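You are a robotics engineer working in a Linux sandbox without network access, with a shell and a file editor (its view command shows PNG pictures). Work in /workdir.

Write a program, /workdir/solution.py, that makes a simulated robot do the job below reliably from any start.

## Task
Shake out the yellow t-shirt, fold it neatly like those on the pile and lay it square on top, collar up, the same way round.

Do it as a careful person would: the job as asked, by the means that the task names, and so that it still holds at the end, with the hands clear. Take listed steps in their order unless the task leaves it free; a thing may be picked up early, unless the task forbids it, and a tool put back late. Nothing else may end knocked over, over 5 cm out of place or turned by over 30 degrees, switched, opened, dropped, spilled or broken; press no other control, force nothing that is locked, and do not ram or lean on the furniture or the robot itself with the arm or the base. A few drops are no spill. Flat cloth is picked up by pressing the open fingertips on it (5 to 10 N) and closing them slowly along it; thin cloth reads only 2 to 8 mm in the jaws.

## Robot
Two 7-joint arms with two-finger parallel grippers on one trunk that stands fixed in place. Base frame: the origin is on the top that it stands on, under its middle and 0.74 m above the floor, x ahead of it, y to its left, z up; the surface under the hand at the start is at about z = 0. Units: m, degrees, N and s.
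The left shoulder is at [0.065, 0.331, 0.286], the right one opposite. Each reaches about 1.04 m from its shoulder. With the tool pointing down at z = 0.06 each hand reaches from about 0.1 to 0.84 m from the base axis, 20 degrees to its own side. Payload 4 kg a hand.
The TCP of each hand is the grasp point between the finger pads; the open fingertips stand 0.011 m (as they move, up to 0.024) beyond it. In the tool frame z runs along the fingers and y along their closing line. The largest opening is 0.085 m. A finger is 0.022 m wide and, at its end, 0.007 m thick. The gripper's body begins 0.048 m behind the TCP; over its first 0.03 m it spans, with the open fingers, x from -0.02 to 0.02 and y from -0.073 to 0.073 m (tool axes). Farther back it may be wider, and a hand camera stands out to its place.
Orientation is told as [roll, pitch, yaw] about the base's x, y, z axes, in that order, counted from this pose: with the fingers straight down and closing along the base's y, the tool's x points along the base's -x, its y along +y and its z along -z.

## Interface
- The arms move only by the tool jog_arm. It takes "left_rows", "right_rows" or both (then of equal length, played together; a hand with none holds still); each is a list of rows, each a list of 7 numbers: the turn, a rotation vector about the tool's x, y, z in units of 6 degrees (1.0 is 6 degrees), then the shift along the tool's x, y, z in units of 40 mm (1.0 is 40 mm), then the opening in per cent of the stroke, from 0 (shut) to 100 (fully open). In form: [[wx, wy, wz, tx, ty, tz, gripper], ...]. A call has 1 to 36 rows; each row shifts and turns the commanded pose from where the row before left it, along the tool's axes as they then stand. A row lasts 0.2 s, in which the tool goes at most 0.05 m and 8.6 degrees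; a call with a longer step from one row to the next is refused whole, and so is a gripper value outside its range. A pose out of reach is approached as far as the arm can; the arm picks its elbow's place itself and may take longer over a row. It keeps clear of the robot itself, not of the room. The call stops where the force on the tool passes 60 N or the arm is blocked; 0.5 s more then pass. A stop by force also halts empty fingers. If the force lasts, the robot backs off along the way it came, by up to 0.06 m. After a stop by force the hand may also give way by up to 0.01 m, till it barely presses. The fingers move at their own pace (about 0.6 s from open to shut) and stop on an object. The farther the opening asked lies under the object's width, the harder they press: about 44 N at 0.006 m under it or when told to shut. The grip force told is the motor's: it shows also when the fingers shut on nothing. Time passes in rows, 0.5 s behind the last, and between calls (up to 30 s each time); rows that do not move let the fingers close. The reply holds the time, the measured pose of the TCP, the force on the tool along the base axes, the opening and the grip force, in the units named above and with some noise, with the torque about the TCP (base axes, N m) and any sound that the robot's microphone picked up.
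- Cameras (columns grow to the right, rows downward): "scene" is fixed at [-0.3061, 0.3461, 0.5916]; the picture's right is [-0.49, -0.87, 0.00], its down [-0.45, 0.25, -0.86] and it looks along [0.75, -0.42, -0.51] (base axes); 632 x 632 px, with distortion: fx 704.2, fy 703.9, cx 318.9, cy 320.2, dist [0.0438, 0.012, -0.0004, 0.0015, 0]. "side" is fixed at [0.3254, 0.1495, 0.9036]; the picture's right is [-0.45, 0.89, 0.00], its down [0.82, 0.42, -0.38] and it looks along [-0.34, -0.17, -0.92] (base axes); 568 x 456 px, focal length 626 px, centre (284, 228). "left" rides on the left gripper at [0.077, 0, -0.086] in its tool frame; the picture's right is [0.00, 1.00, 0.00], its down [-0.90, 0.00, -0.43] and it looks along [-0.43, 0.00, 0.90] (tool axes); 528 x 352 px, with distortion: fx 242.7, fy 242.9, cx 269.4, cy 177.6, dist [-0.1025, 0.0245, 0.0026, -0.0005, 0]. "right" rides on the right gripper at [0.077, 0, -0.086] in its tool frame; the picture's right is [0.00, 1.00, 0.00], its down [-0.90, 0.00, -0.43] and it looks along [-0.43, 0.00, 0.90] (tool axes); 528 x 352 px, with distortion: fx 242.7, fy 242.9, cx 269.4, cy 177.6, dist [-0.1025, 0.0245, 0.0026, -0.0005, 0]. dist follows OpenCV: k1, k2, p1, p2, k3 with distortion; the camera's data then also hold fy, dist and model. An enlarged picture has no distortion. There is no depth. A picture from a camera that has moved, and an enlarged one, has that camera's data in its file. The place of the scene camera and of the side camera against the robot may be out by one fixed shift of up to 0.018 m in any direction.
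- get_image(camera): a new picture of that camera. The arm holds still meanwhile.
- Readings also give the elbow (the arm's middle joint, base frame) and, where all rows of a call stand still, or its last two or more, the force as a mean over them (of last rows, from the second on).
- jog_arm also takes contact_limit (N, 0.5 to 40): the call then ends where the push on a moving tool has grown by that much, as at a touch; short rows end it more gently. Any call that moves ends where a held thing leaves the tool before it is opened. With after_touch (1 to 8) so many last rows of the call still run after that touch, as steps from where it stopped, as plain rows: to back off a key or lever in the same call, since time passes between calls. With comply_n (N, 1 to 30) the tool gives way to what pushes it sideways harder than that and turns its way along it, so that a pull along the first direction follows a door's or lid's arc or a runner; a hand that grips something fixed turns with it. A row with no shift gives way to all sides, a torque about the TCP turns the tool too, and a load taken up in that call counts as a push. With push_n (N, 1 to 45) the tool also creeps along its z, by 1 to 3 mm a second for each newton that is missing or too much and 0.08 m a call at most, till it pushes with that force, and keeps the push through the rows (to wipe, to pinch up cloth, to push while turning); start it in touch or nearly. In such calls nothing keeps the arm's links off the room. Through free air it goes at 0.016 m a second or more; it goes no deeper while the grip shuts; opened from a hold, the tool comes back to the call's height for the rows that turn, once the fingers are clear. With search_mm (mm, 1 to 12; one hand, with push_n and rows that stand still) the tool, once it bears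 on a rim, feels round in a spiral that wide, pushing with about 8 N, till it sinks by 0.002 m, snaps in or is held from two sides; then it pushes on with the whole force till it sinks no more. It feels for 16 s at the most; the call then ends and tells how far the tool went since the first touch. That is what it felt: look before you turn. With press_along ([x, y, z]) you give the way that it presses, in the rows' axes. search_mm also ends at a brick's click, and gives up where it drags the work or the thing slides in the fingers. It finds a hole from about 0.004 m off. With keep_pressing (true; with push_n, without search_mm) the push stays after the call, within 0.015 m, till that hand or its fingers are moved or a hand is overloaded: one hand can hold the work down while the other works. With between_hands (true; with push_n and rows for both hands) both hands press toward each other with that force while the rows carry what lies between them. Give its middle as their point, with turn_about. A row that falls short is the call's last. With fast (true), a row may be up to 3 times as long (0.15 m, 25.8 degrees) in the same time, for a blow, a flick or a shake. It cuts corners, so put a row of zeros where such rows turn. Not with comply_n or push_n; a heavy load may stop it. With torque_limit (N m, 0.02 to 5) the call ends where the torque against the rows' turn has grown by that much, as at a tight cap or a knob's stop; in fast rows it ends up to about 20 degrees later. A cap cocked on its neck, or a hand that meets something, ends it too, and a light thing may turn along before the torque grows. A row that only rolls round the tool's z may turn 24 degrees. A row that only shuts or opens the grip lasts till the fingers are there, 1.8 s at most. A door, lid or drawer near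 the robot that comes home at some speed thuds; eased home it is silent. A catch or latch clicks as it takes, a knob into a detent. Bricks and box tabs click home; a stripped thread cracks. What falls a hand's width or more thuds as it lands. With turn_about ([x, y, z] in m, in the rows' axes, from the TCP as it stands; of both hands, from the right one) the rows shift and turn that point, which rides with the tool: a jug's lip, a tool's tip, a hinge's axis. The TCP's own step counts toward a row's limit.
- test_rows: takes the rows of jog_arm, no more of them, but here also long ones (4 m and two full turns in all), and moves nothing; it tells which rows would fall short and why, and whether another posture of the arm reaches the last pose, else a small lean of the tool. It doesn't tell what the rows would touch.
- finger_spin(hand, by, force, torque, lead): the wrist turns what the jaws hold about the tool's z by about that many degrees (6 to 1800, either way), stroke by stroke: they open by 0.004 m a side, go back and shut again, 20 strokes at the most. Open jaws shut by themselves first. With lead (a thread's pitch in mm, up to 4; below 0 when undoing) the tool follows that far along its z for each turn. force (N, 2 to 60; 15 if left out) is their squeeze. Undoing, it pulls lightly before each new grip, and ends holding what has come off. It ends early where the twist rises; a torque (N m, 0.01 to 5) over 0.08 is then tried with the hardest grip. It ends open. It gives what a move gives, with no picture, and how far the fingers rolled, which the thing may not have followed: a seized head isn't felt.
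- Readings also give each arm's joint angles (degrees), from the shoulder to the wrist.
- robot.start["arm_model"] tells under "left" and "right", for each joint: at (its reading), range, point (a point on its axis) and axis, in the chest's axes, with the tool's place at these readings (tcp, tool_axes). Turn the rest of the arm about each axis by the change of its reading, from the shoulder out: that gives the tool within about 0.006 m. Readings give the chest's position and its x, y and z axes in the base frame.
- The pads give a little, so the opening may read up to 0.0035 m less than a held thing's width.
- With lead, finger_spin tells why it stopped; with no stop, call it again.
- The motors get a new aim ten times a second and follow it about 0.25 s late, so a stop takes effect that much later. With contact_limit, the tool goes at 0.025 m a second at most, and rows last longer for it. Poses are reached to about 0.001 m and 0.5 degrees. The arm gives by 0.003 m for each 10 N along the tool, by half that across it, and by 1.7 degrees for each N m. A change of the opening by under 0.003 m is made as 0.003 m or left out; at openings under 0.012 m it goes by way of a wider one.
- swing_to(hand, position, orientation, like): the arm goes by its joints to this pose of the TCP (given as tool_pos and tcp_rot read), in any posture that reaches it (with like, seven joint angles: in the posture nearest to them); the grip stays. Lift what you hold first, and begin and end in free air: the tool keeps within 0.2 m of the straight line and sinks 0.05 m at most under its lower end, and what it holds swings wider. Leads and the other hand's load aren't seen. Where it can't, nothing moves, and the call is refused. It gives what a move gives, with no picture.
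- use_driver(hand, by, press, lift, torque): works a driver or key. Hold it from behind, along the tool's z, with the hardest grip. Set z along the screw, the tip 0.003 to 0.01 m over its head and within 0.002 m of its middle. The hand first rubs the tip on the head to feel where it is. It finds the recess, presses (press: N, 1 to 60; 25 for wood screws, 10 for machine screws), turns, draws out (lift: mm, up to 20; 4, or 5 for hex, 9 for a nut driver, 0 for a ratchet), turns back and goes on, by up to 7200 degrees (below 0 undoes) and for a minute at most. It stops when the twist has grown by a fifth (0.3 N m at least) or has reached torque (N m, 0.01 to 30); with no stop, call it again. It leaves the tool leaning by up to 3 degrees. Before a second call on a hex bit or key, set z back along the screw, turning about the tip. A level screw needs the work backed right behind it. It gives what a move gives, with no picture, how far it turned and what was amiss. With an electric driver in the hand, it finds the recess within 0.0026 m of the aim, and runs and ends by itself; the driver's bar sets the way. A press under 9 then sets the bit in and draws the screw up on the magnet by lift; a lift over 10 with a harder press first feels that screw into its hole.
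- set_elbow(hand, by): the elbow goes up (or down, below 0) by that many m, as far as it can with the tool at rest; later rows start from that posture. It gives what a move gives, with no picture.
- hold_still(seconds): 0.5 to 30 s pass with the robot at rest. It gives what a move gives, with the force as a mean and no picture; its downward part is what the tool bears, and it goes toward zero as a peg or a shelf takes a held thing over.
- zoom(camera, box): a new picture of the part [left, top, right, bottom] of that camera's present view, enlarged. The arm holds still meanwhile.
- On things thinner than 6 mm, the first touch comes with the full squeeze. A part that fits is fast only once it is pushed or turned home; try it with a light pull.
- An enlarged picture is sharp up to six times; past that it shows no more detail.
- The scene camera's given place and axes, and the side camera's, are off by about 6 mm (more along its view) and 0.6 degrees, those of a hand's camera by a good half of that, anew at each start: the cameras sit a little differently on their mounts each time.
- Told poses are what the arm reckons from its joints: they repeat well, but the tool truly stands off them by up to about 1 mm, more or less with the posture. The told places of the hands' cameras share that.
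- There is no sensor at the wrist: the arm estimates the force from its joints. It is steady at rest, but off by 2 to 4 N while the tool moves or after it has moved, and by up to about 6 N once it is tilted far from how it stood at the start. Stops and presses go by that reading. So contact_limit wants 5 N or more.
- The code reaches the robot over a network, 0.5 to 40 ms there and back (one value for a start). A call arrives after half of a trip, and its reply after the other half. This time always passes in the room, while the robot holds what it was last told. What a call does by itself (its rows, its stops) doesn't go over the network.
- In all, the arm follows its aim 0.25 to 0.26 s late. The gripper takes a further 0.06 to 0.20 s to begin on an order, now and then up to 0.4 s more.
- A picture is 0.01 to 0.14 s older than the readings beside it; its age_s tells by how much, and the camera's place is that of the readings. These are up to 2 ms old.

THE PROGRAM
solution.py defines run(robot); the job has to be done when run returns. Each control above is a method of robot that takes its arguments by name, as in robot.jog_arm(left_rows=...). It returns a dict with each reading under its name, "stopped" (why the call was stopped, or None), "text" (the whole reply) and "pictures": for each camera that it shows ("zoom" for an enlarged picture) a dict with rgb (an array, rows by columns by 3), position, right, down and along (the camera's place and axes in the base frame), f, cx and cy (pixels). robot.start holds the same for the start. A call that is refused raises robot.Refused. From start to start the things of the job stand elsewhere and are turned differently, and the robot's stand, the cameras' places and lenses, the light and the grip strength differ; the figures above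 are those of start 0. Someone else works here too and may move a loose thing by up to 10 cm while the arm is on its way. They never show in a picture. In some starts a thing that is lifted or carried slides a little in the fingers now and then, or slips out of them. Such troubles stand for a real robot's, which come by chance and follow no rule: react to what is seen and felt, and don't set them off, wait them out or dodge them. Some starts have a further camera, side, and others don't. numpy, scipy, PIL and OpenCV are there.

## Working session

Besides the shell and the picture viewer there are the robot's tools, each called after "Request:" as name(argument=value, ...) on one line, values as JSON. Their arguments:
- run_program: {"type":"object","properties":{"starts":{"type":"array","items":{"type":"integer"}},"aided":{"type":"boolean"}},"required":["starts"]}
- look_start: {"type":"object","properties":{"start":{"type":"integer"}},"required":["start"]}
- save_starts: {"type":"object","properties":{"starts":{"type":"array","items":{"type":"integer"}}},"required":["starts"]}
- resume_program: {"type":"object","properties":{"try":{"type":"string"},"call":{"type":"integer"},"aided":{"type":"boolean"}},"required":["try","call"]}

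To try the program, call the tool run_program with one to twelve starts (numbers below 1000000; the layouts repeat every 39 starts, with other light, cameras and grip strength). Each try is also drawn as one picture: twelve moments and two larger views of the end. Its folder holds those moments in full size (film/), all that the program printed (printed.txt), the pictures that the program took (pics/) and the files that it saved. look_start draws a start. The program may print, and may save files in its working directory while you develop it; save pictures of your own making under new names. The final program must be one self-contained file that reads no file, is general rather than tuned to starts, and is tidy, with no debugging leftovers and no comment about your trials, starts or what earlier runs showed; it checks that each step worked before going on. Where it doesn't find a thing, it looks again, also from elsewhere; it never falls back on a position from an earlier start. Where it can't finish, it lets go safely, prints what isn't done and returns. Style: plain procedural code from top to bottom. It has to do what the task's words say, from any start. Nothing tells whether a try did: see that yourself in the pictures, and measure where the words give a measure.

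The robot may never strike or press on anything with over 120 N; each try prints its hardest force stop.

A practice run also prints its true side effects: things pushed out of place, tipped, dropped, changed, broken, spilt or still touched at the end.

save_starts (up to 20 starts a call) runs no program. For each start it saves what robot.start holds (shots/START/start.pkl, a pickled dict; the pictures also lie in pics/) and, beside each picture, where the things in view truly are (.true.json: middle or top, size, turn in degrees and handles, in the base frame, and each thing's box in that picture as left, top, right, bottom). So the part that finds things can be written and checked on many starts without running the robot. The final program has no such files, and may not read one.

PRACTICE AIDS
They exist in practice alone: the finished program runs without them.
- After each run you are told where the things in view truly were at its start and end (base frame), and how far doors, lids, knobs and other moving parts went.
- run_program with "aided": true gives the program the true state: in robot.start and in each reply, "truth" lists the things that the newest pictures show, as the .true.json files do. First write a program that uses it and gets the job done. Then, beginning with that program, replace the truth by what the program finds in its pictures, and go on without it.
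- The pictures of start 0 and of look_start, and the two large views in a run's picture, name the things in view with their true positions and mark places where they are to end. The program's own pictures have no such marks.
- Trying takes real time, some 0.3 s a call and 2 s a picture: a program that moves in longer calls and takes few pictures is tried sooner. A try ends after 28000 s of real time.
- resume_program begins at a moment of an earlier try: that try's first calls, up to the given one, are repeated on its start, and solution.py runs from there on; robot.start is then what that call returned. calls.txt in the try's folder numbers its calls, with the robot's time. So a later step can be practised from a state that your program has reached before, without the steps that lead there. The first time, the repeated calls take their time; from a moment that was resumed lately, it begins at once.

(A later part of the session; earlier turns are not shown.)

View /workdir/v/a.png

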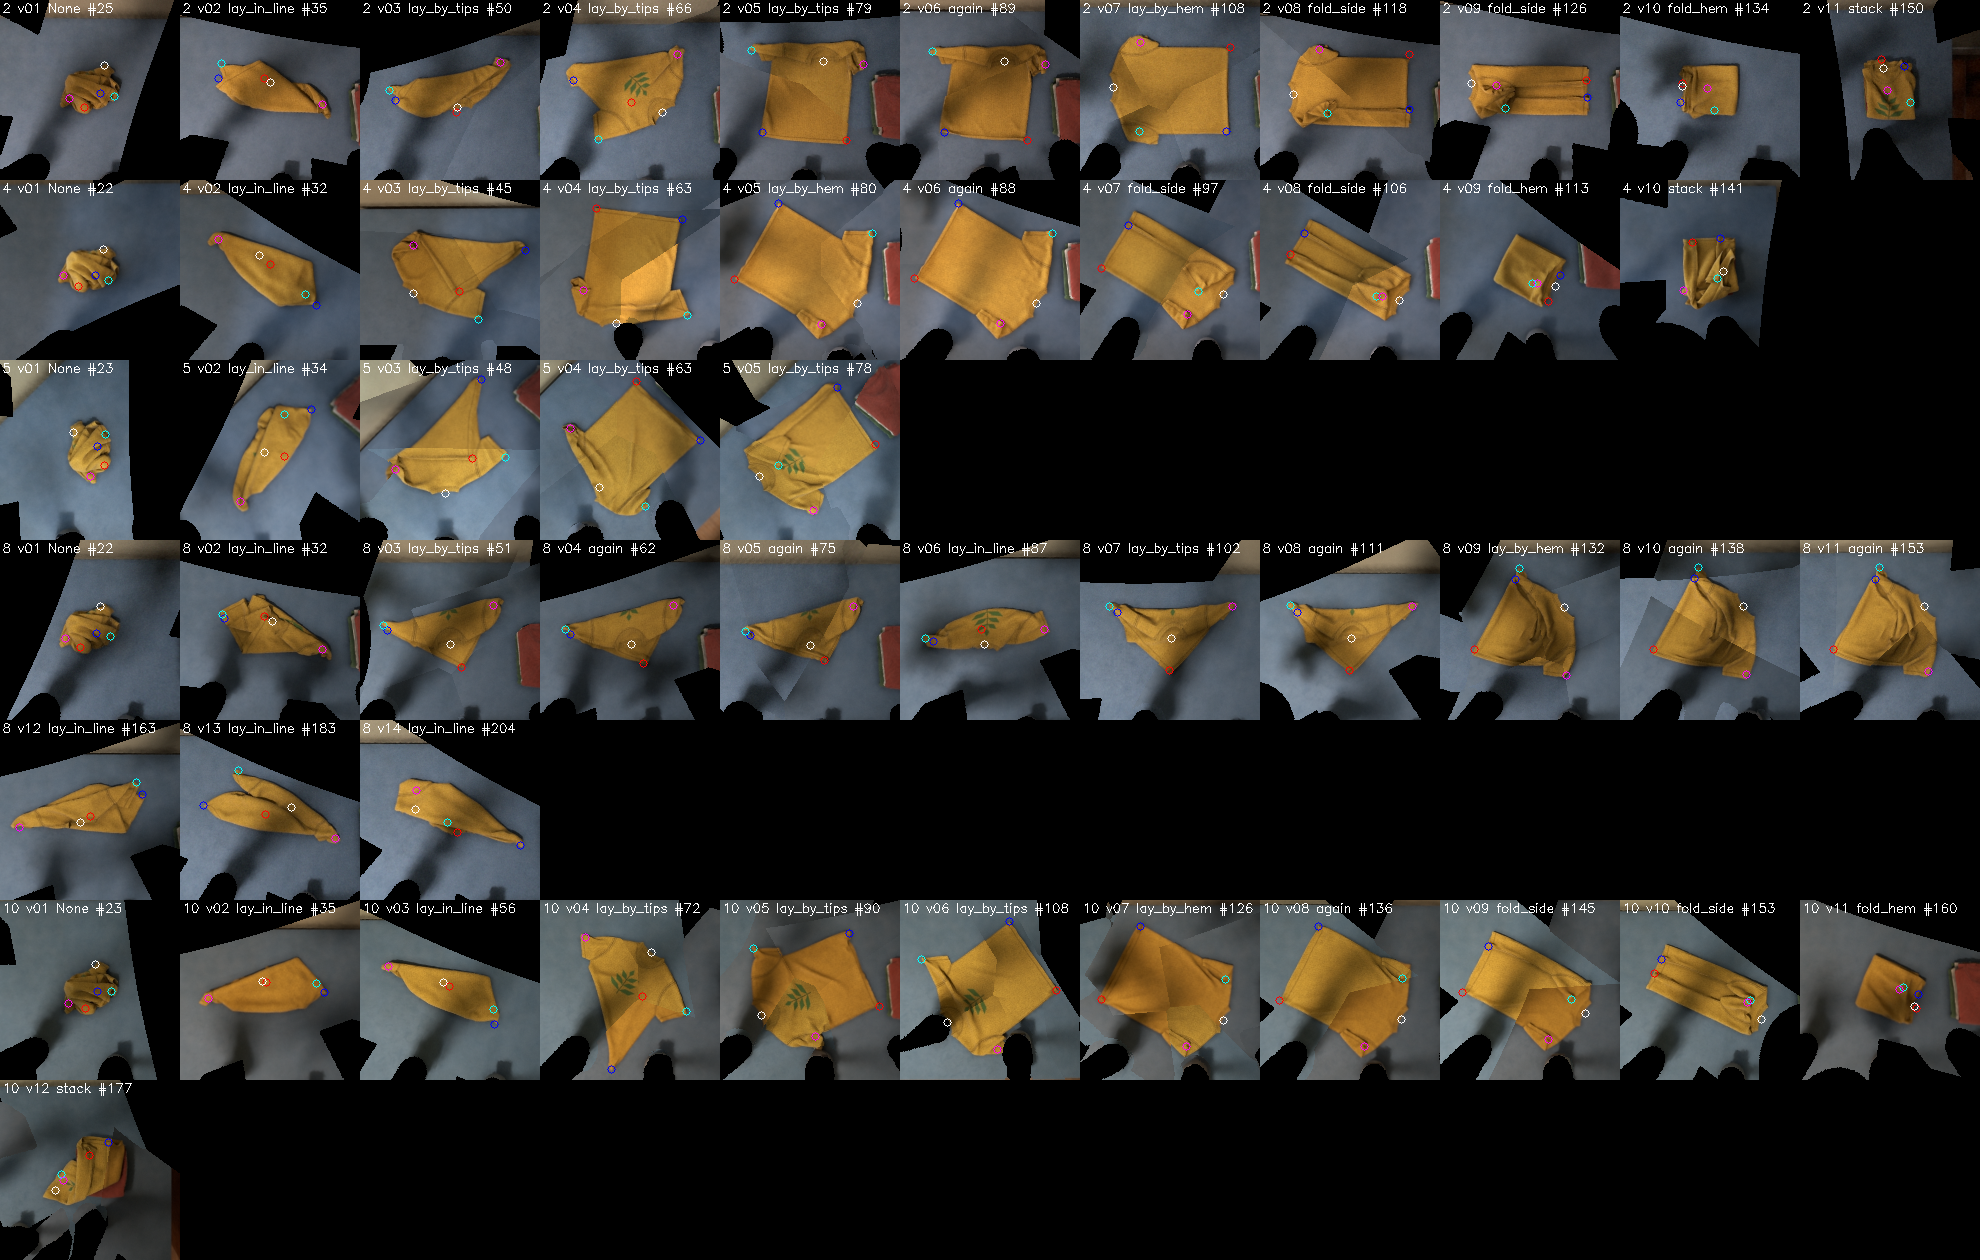

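View /workdir/v/b.png

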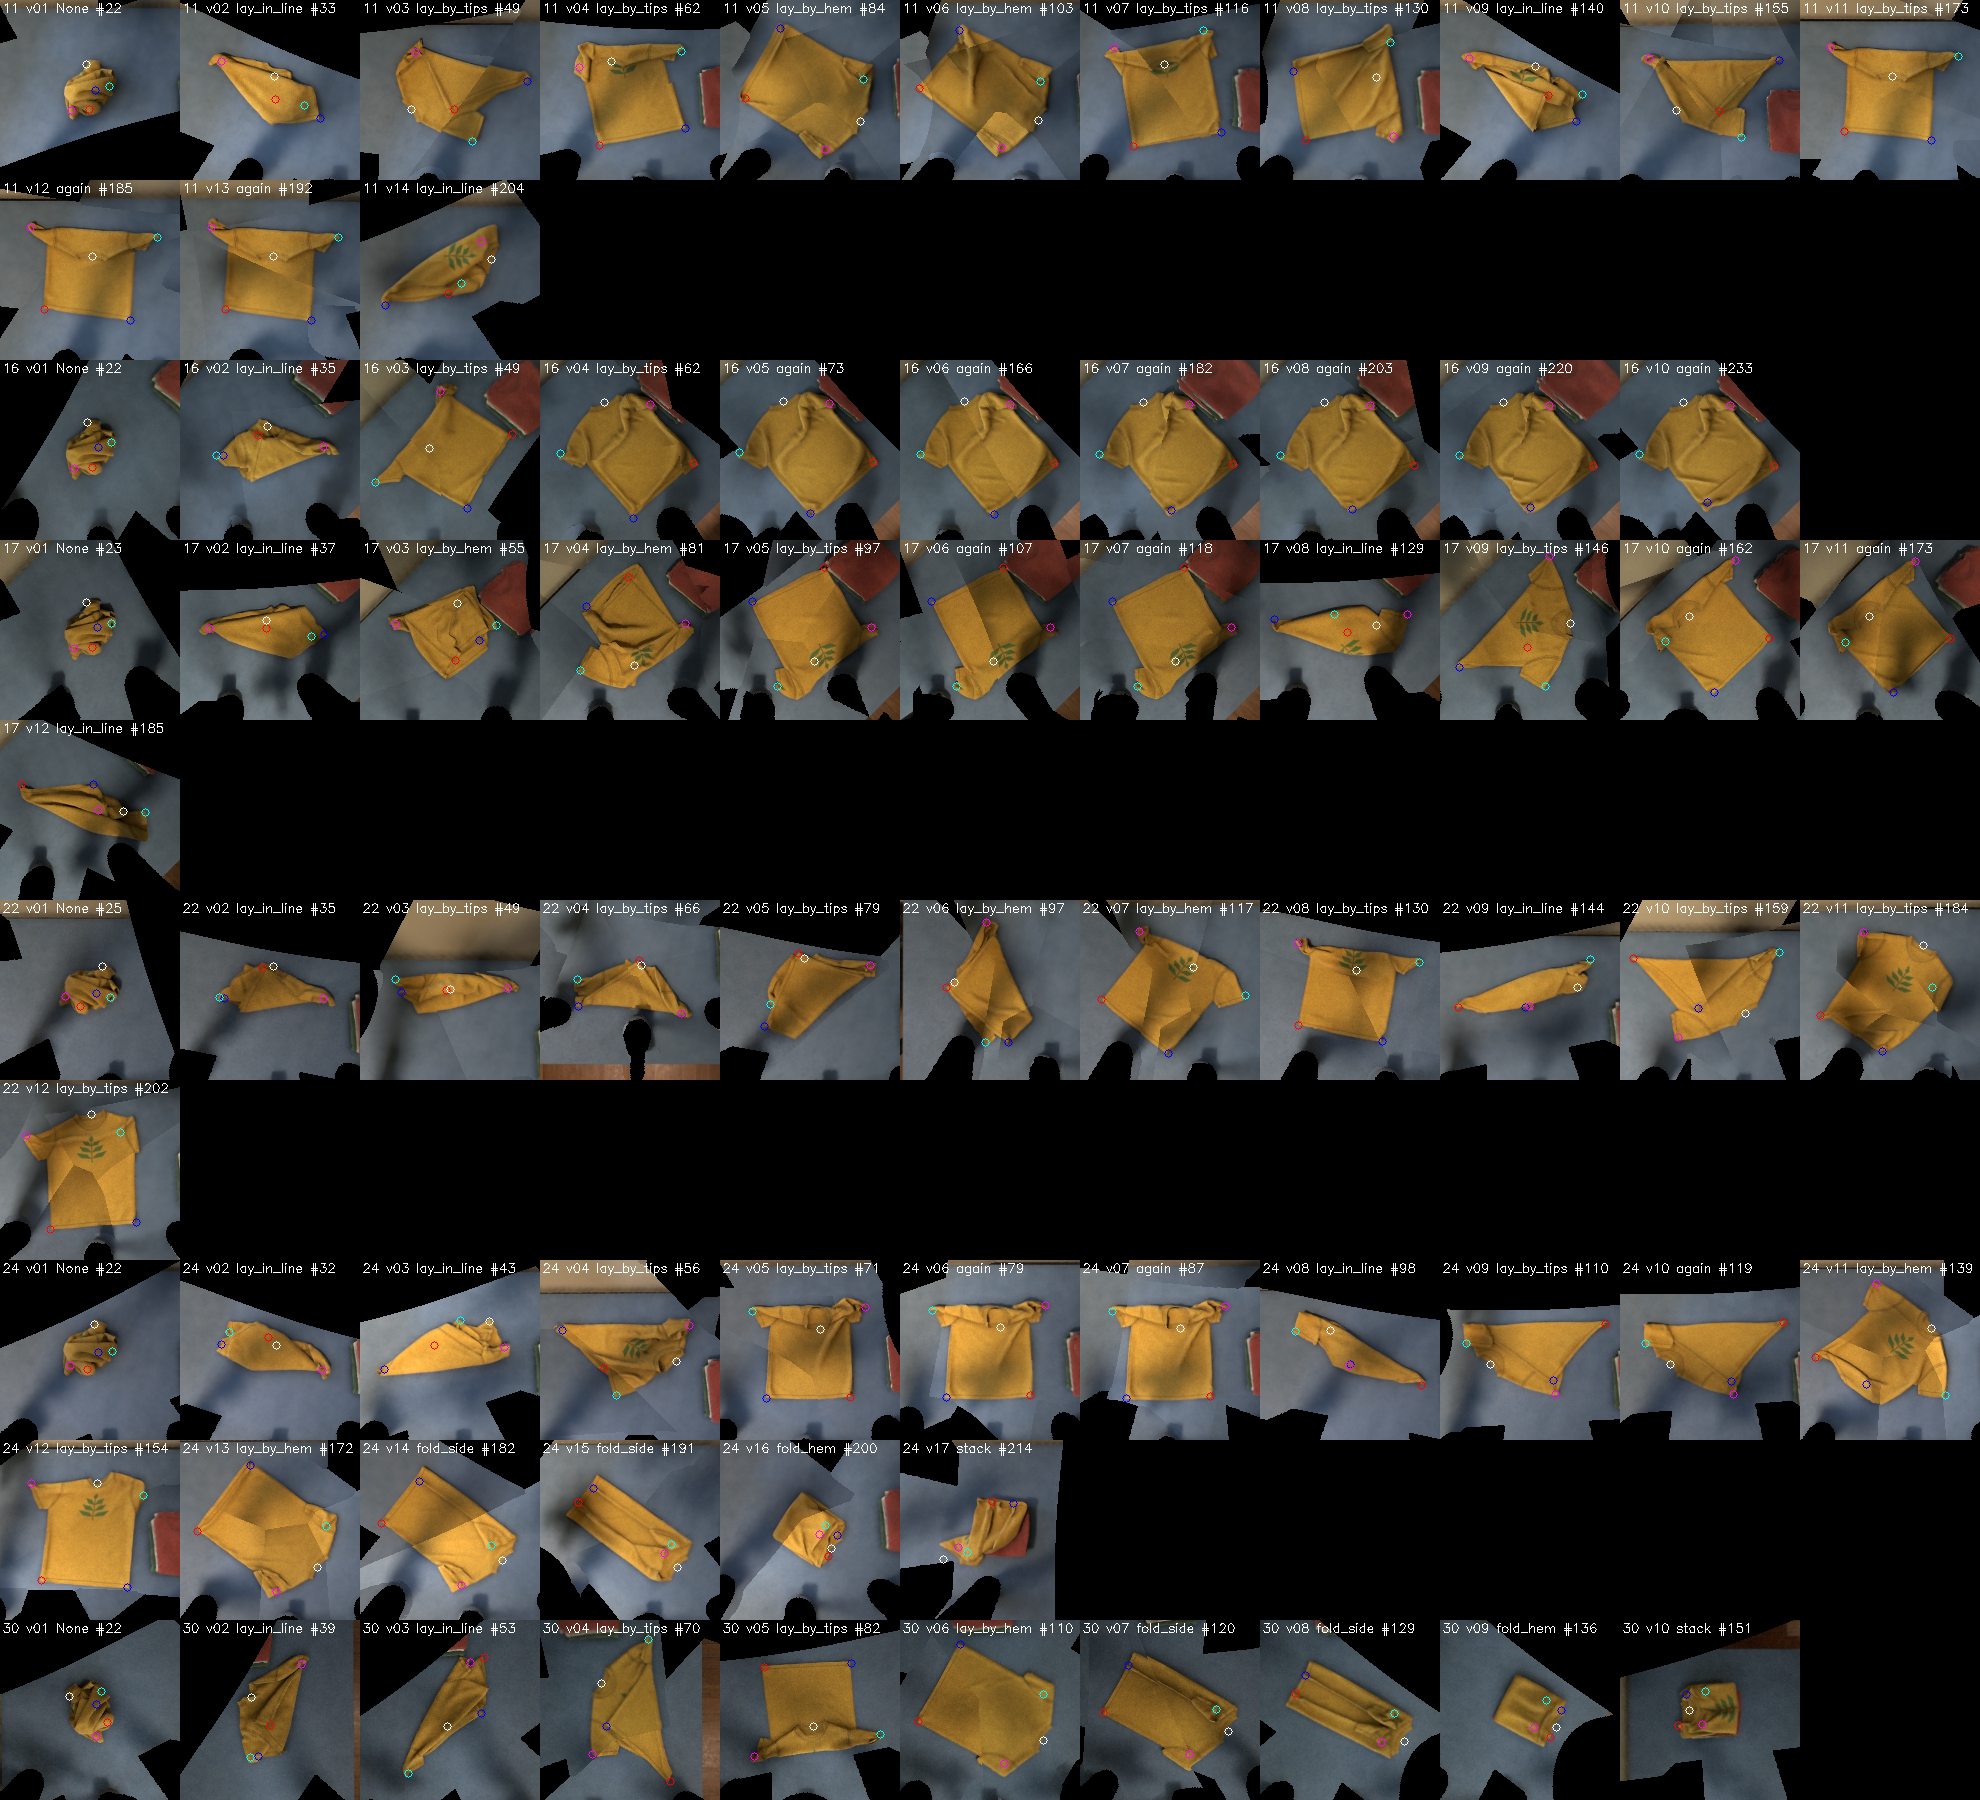

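```bash
cd /workdir && for f in dev/e3.py dev/e4.py dev/e5.py dev/e6.py dev/b1.py; do echo "=== $f"; head -c 2500 $f; done; ls runs | cut -d_ -f1 | uniq -c; ls *.md notes* 2>/dev/null
```

```text
=== dev/e3.py
def own():
    pic('left'); pic('right'); t=tee(); return np.array(t['own_corners'])[:,:2],np.array(t['centre'])[:2],np.array(t['neck'])[:2]
def nrm(v): return np.asarray(v)/np.linalg.norm(v)
def perp(v): return np.array([-v[1],v[0]])
def shake(hs,d,times=2):
    p={h:AIM[h][:3].copy() for h in hs}
    play(*[{h:K(p[h]+k*np.array(d),AIM[h][3:5].copy()) for h in hs} for k in [1,-1]*times+[0]],fast=True)
def stretch(yc,lim=5):
    w=np.linalg.norm(AIM['left'][:2]-AIM['right'][:2])
    u=nrm(AIM['left'][:2]-AIM['right'][:2])
    play({h:K((*(AIM[h][:2]+SG[h]*u*0.09),None)) for h in H},contact_limit=lim); show('stretched')
    print('   gap',w,'->',np.linalg.norm(AIM['left'][:2]-AIM['right'][:2]))
    play({h:K((*(AIM[h][:2]-SG[h]*u*0.005),None)) for h in H})
    return np.linalg.norm(AIM['left'][:2]-AIM['right'][:2])
def lookall():
    play({h:K(g=100,p=(None,None,AIM[h][2]+0.003)) for h in H},{h:K((None,None,AIM[h][2]+0.006)) for h in H},{h:K((None,None,AIM[h][2]+0.009)) for h in H},{h:K((None,None,0.15)) for h in H},
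         {'left':down('left',[0.5,0.33,0.45]),'right':down('right',[0.5,0.0,0.45])})
    o=own(); pic('scene'); show('look'); return o
def run(robot):
    init(robot); show('start'); st=int(os.getcwd().split('start')[-1]); var=STARTS.index(st)
    c=np.array(tee()['centre']); yc=0.52+[t for t in robot.start['truth'] if 'red' in t['name']][0]['centre'][1]
    swing('right',[0.4,-0.25,0.4]); show('swung',['right'])
    swing('left',[c[0],c[1],0.16]); show('swung',['left'])
    play({'left':K(g=50)})
    play({'left':K((None,None,0.065)),'v':0.03},{'left':K((None,None,0.0645),g=0)},{'left':K((None,None,0.064)),'n':3}); show('shut',['left'])
    play({'left':down('left',[0.4,0.1,0.58])}); shake(['left'],[0,0,0.05]); show('up',['left'])
    play({'left':down('left',[0.4,0.48,0.2]),'right':down('right',[0.45,0.05,0.35])})
    o,cen,neck=own(); show('laid')
    tip=o[np.argmax(np.linalg.norm(o-AIM['left'][:2],axis=1))]; d=nrm(AIM['left'][:2]-tip)
    press=[0.001,0.0,0.002,-0.001][var%4]
    pinch({'right':(tip+0.02*d,perp(d))},g=60,press=press); show('pinched',['right'])
    play({'left':K((None,None,0.21),g=100)},{'left':K((None,None,0.22)),'n':2},{'left':down('left',[0.42,0.45,0.4]),'right':K((None,None,0.2))},{'right':down('right',[0.38,0.03,0.72])}); shake(['right'],[0,0,0.05]); pic('left'); pic('scene'); show('up2')
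    play({'right':down('right',[0.4,0.15,0.66])},{'right':down('right',[0.4,-0.2,0.3]),'left':down('left',[0.45,0.22,0.35])})
    o=== dev/e4.py
def run(robot):
    init(robot); shots=[]
    for h in H:
        s=1 if robot.start[h+'_joint angles'][6]>0 else -1
        p=[0.27,SG[h]*0.15,0.45]
        for j7 in (120*s,0,-120*s):
            swing(h,p,az(h,p)+SG[h]*(180-j7))
            r=robot.get_image(camera=h); note(r); shots.append((h,r))
    pickle.dump(shots,open('shots.pkl','wb'))
    f=open('log.txt','w')
    def q(tag): print(tag,S['r']['t'],np.round(S['r']['right_joint angles']),measured('right',AIM['right'][5]),file=f)
    q('a'); swing('right',[0.3,-0.15,0.4]); q('swing')
    note(robot.jog_arm(right_rows=[[0,0,3.75,0,0,0,100]]*4)); q('roll')
    note(robot.set_elbow(hand='right',by=0.2)); q('elbow')
    note(robot.jog_arm(right_rows=[[0,0,-3.75,0,0,0.1,100]]*4,fast=True)); q('fast')
    f.close()
=== dev/e5.py
def dev_run(robot):
    state.update(robot=robot, reply=robot.start, model=robot.start["arm_model"], opening=dict.fromkeys(HANDS, 100.0))
    pictures = survey(); map_table(pictures); find_pile(pictures)
    mid = np.array([0.4, -0.02])
    for across, yl, yr in ((180, 180, -180), (180, 0, -180), (0, 180, -180), (90, 270, -90), (90, 90, -90), (90, 90, -270), (90, 180, -180)):
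        P = {h: np.r_[mid + SIDE[h] * unit(across) * 0.13, 0.16, 0, 0, y, 50] for h, y in zip(HANDS, (yl, yr))}
        try:
            travel(P)
            for gap in np.arange(0.22, 0.09, -0.012):
                Q = {h: np.r_[mid + SIDE[h] * unit(across) * gap / 2, P[h][2:]] for h in HANDS}
                move(Q); e = max(length(where(h)[:3] - Q[h][:3]) for h in HANDS); f = max(length(np.array(state["reply"][h + "_wrist_force"])) for h in HANDS)
                if e > 0.004 or f > 9: break
        except Trouble as t: log(t)
        log(across, yl, yr, "gap", gap, "err", e, "clash", clash(Q["left"], Q["right"]), hands_text())
        robot.get_image(camera="scene")
        move(P)
=== dev/e6.py
def carrying(frames, hang, half, turns):
    pile = state["pile"]; top = pile["height"] + 0.008
    angles = np.radians([90, 70, 50, 30, 5]); end = -pile["size"][0] / 2
    lay = placed(pile["frame"], np.c_[np.r_[end, end + hang * np.cos(angles), end + hang + 0.035], np.zeros(7)])
    heights = np.r_[0, 0.08, hang, [top + hang + 0.04] * 4, top + hang * np.sin(angles), top + 0.02]
    lift = placed(frames, [[0, 0], [-0.02, 0], [-hang / 2, 0]])
    share = np.r_[0, 0, 0, 0.25, 0.5, 0.75, np.ones(7)]
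    middles = np.concatenate([lift, lift[:, -1:] + share[3:6, None] * (lay[0] - lift[:, -1:]), np.broadcast_to(lay, (len(frames), 7, 2))], 1)
    ahead = frames[:, 2:] + share * (wrapped(pile["frame"][2] - frames[:, 2:] - 180) + turns)
    return [poses(middles + side * half * unit(ahead + 90), heights, ahead) for side in (1, -1)]
def q(h): return np.round(state["reply"][h + "_joint angles"])
def dev_run(robot):
    state.update(robot=robot, reply=robot.start, model=robot.start["arm_model"], opening=dict.fromkeys(HANDS, 100.0))
    pictures = survey(); map_table(pictures); find_pile(pictures)
    h = "left"
    go_to({h: polar_poses(h, -35, 0.4, 0.3, 120.0)[None]}); straighten(h); log("start", hands_text([h]), q(h))
    move({h: polar_poses(h, -35, 0.4, 0.3, -120.0)}); log("rolled slowly", hands_text([h]), q(h))
    r = note(robot.set_elbow(hand=h, by=0.1)); log("set_elbow", hands_text([h]), q(h), r["text"][-200:])
    note(robot.jog_arm(left_rows=[[0, 0, -3.9, 0, 0, 0, 0]] * 10)); log("pure roll", hands_text([h]), q(h))
    move({h: polar_poses(h, -60, 0.5, 0.2, -60.0)}); log("moved+rolled", hands_text([h]), q(h))
    r = note(robot.set_elbow(hand=h, by=0.1)); log("set_elbow", hands_text([h]), q(h))
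    move({h: polar_poses(h, -10, 0.3, 0.3, -60.0)}); log("moved", hands_text([h]), q(h))
    r = note(robot.set_elbow(hand=h, by=0.1)); log("set_elbow", hands_text([h]), q(h))
    frames, cost = flat_places(); fr = frames[:150].copy(); fr[:, :2] = placed(fr, [[0.41, 0]])[:, 0]
    plans = []
    for turn in (0, 360, -360):
        for w in share_out(carrying(fr, 0.185, 0.08, turn)):
            c, n, paths = easiest([w], cost[:150]); paths = eased(paths); plans.append((pose_costs(paths).sum() + cost[n], n, paths))
    c, n, paths = min(plans, key=lambda p: p[0]); log("plan", frames[n], c, pose_costs(paths).round(2)); log("\n", np.c_[paths["left"][:, :6], paths["right"][:, :6]].round(2))
    paths = {h: changed(p, height=p[:, 2] + 0.01) for h, p in paths.items()}
    === dev/b1.py
VAR = {2: dict(push=False, fast_lay=False, bite=0.03, hands=1, carry="across", tilt=0),
       4: dict(push=True, fast_lay=True, bite=0.03, hands=1, carry="across", tilt=10),
       8: dict(push=False, fast_lay=True, bite=0.036, hands=1, carry="along"),
       10: dict(push=True, fast_lay=False, bite=0.036, hands=1, carry="across", tilt=0, end=-1),
       11: dict(push=False, fast_lay=False, bite=0.036, hands=1, carry="across", tilt=10, place_tilt=20),
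       13: dict(push=True, fast_lay=True, bite=0.036, hands=1, carry="along", end=-1),
       22: dict(push=False, fast_lay=True, bite=0.03, hands=1, carry="across", tilt=10, end=-1),
       24: dict(push=True, fast_lay=False, bite=0.03, hands=1, carry="across", tilt=0, place_tilt=20),
       5: dict(push=False, fast_lay=False, bite=0.024, hands=2, carry="across", tilt=10),
       16: dict(push=True, fast_lay=True, bite=0.024, hands=1, carry="across", tilt=0, end=-1),
       17: dict(push=False, fast_lay=True, bite=0.03, hands=2, carry="along"),
       7: dict(push=True, fast_lay=False, bite=0.03, hands=2, carry="across", tilt=0)}
TUNE.update(VAR.get(START % 39, {}))
if TUNE["fast_lay"]: TUNE["drag"] = 0.05
def own(): return np.array(tee()["own_corners"])[:, :2]
def find_hem(view):
    h = own()[:2]
    fill = [view["mask"][length(view["places"] - c) < 0.04].mean() for c in h]
    log("hem?", length(h[0] - h[1]), fill, depth_at(view, h))
    if length(h[0] - h[1]) > 0.23 and max(fill) < 0.45 and depth_at(view, h).max() < 0.015:
        return h, 0
def apex_pair(view):
    ends, outline, h = far_ends(view), view["outline"], own()[:2]
    apex = outline[gap_to_line(outline, *ends).argmax()]
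    end = min(ends, key=lambda e: length(h - e).min() + (length(e - apex) < 0.18))
    return apex, end
def fit_flat(view):
    h, neck = own()[:2], np.array(tee()["neck"])[:2]; DEV["flat"] = DEV.get("flat", 0) + 1
    log("flat?", length(h[0] - h[1]), length(neck - h.mean(0)))
    if length(h[0] - h[1]) > 0.28 and length(neck - h.mean(0)) > (0.38 if DEV["flat"] < 2 else 0.33):
        return np.r_[h.mean(0), bearing(neck - h.mean(0))]
    if DEV["flat"] > 2: raise SystemError("not flat")
_snap = snap
def snap(hand):
    p = _snap(hand)
    if DEV.get("tag") and where(hand)[2] > 0.3 and "expected" in state:
        m = morph(is_yellow(p["rgb"]) & (p["open"] > 0), cv2.MORPH_OPEN, 5); o = outline_of(m)
        if len(o) > 100:
            z = state["robot"].zoom(camera=hand, box=[int(v) for v in (*np.maximum(o.min(0) - 10, 0)      1 002
      1 004
      3 005
      8 006
     12 007
      1 008
      1 009
      1 010
     12 011
     12 012
     12 013
      6 014
```

```bash
cd /workdir && cat dev/o9.py; for s in 2 4 10 24 30; do echo == $s; grep -A8 "sides" runs/013_start$s/log.txt | grep -E "closed|release|sides|CHECK|NOT" | cut -c1-220; done; tail -1 runs/013_start30/printed.txt | cut -c1-1500; grep TRUTH runs/013_start30/log.txt
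```

```text
# close views of parcels: before and after the carry. args: run dirs
exec(open("dev/views.py").read().split("if __name__")[0])
tiles=[[],[]]
for r in sys.argv[1:]:
    ds=[load_view(f) for f in sorted(glob.glob(r+"/view*.pkl"))[-4:]]
    for row,tag in enumerate(("fold_hem","stack")):
        d=[d for d in ds if d["tag"]==tag]
        if not d: tiles[row].append(np.zeros((380,380,3),np.uint8)); continue
        d=d[-1]; im=tile(d,half=0.19,px=380,label=r.split("/")[-1]+" "+tag)
        im=np.uint8(np.clip(im*(200/np.percentile(im[...,0],98)),0,255))
        if tag=="stack":
            P=d["truth"]["folded red t-shirt"]; c=placed(np.r_[P["centre"][:2],P["yaw"]],np.array([[1,1],[1,-1],[-1,-1],[-1,1]])*np.array(P["size"][:2])/2)
            cv2.polylines(im,[np.int32((local(np.r_[d["middle"],-90],c)*[1,-1]+0.19)/0.38*380)],True,(255,255,255),1)
        tiles[row].append(im)
n=len(tiles[0]); rows=[]
for a in range(0,n,5):
    for t in tiles: rows.append(np.hstack((t[a:a+5]+[t[0]*0]*5)[:min(n,5)]))
cv2.imwrite("v/a.png",np.vstack(rows)[...,::-1])
== 2
  334 1471 #137 sides [ 0.228 -0.097  0.446  0.098] size [0.219 0.194]
  342 1500 #140 closed l[  0.415   0.245   0.007 179.102] F[-2.0, 4.8, 19.1] w6.8/14 e0.01 r[   0.253    0.251    0.007 -180.447] F[1.0, 3.2, 9.7] w8.8/12 e0.04
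  356 1627 #147 release l[  0.366  -0.293   0.081 269.593] F[1.6, -0.7, -0.3] w6.4/11 e0.03 r[  0.366  -0.452   0.08  -89.9  ] F[0.2, 0.4, 0.9] w7.7/6 e0.02
  362 1654 #150 sides [-0.111 -0.098  0.121  0.1  ] size [0.232 0.198]
== 4
  295 1213 #128 sides [ 0.228 -0.106  0.451  0.102] size [0.223 0.208]
  302 1251 #131 closed l[  0.193  -0.002   0.007 152.898] F[1.1, -3.1, 15.8] w4.4/30 e0.01 r[   0.336   -0.072    0.007 -207.468] F[-1.8, -3.5, 15.9] w7.3/6 e0.05
  312 1395 #138 release l[ 0.427 -0.193  0.08  89.696] F[-1.5, -0.4, -0.9] w4.4/30 e0.03 r[   0.426   -0.353    0.079 -269.997] F[-0.3, 0.4, -1.6] w6.8/4 e0.07
  320 1431 #141 sides [-0.129 -0.097  0.123  0.105] size [0.252 0.202]
  320 1431 #141 CHECK a part of the shirt sticks out
== 10
  404 1888 #162 sides [ 0.228 -0.105  0.457  0.107] size [0.229 0.213]
  411 1916 #165 closed l[  0.202  -0.069   0.006 156.701] F[-3.0, 0.4, 13.3] w5.9/21 e0.04 r[   0.35    -0.128    0.006 -203.269] F[-3.6, -4.1, 18.3] w4.3/20 e0.07
  423 2013 #172 release l[ 0.376 -0.293  0.09  89.693] F[-1.7, 0.2, 0.4] w5.0/34 e0.05 r[   0.377   -0.453    0.091 -269.901] F[-1.6, -1.0, 1.3] w4.3/21 e0.02
  432 2037 #177 sides [-0.122 -0.082  0.12   0.188] size [0.242 0.27 ]
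  432 2037 #177 CHECK the shirt does not lie square on the pile
== 24
  498 2076 #202 sides [ 0.227 -0.108  0.457  0.11 ] size [0.23  0.217]
  506 2104 #205 closed l[  0.202  -0.071   0.006 145.892] F[-3.4, -4.1, 15.3] w4.9/18 e0.01 r[   0.334   -0.157    0.006 -214.17 ] F[-4.1, -2.5, 22.1] w2.9/8 e0.01
  517 2176 #211 release l[ 0.432 -0.342  0.081 90.312] F[1.2, -0.3, 2.1] w4.3/30 e0.01 r[   0.433   -0.502    0.083 -269.802] F[-0.1, 1.8, 1.1] w2.9/8 e0.08
  524 2191 #214 sides [-0.108 -0.073  0.109  0.167] size [0.217 0.24 ]
  524 2191 #214 CHECK the shirt does not lie square on the pile
== 30
  348 1512 #138 sides [ 0.227 -0.104  0.458  0.103] size [0.23  0.207]
  359 1546 #142 closed l[  0.399  -0.178   0.007 151.699] F[-0.5, -1.8, 9.6] w6.4/19 e0.04 r[  0.257  -0.1     0.007 -27.495] F[-4.1, -5.2, 21.0] w6.4/22 e0.00
  369 1652 #148 release l[  0.909   0.127   0.085 179.778] F[-0.1, 1.4, 0.8] w6.4/19 e0.02 r[ 0.748  0.127  0.086 -0.054] F[-1.3, -1.5, 1.3] w5.5/20 e0.06
  376 1678 #151 sides [-0.091 -0.109  0.131  0.099] size [0.222 0.208]
  376 1678 #151 CHECK the shirt does not lie square on the pile
starting over: the arm was stopped: stopped in row 11 (left hand): the arm was blocked (upper arm on something outside); the commanded pose is now the measured one
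  376 1679 #152 TRUTH {'name': 'yellow t-shirt', 'centre': [0.832, 0.06, 0.075], 'corners': [[0.93, -0.033, 0.071], [0.907, 0.187, 0.042], [0.72, 0.18, 0.044], [0.734, -0.038, 0.085]], 'top_z': 0.105, 'own_corners': [[0.77, 0.192, 0.066], [0.892, 0.161, 0.085], [0.903, 0.087, 0.077], [0.771, 0.097, 0.074]], 'lies_open': 0.26, 'neck': [0.827, 0.148, 0.073]}
```

```bash
cd /workdir; python3 dev/o9.py runs/013_start{2,4,10,24,30}
```

```text
(no output)
```

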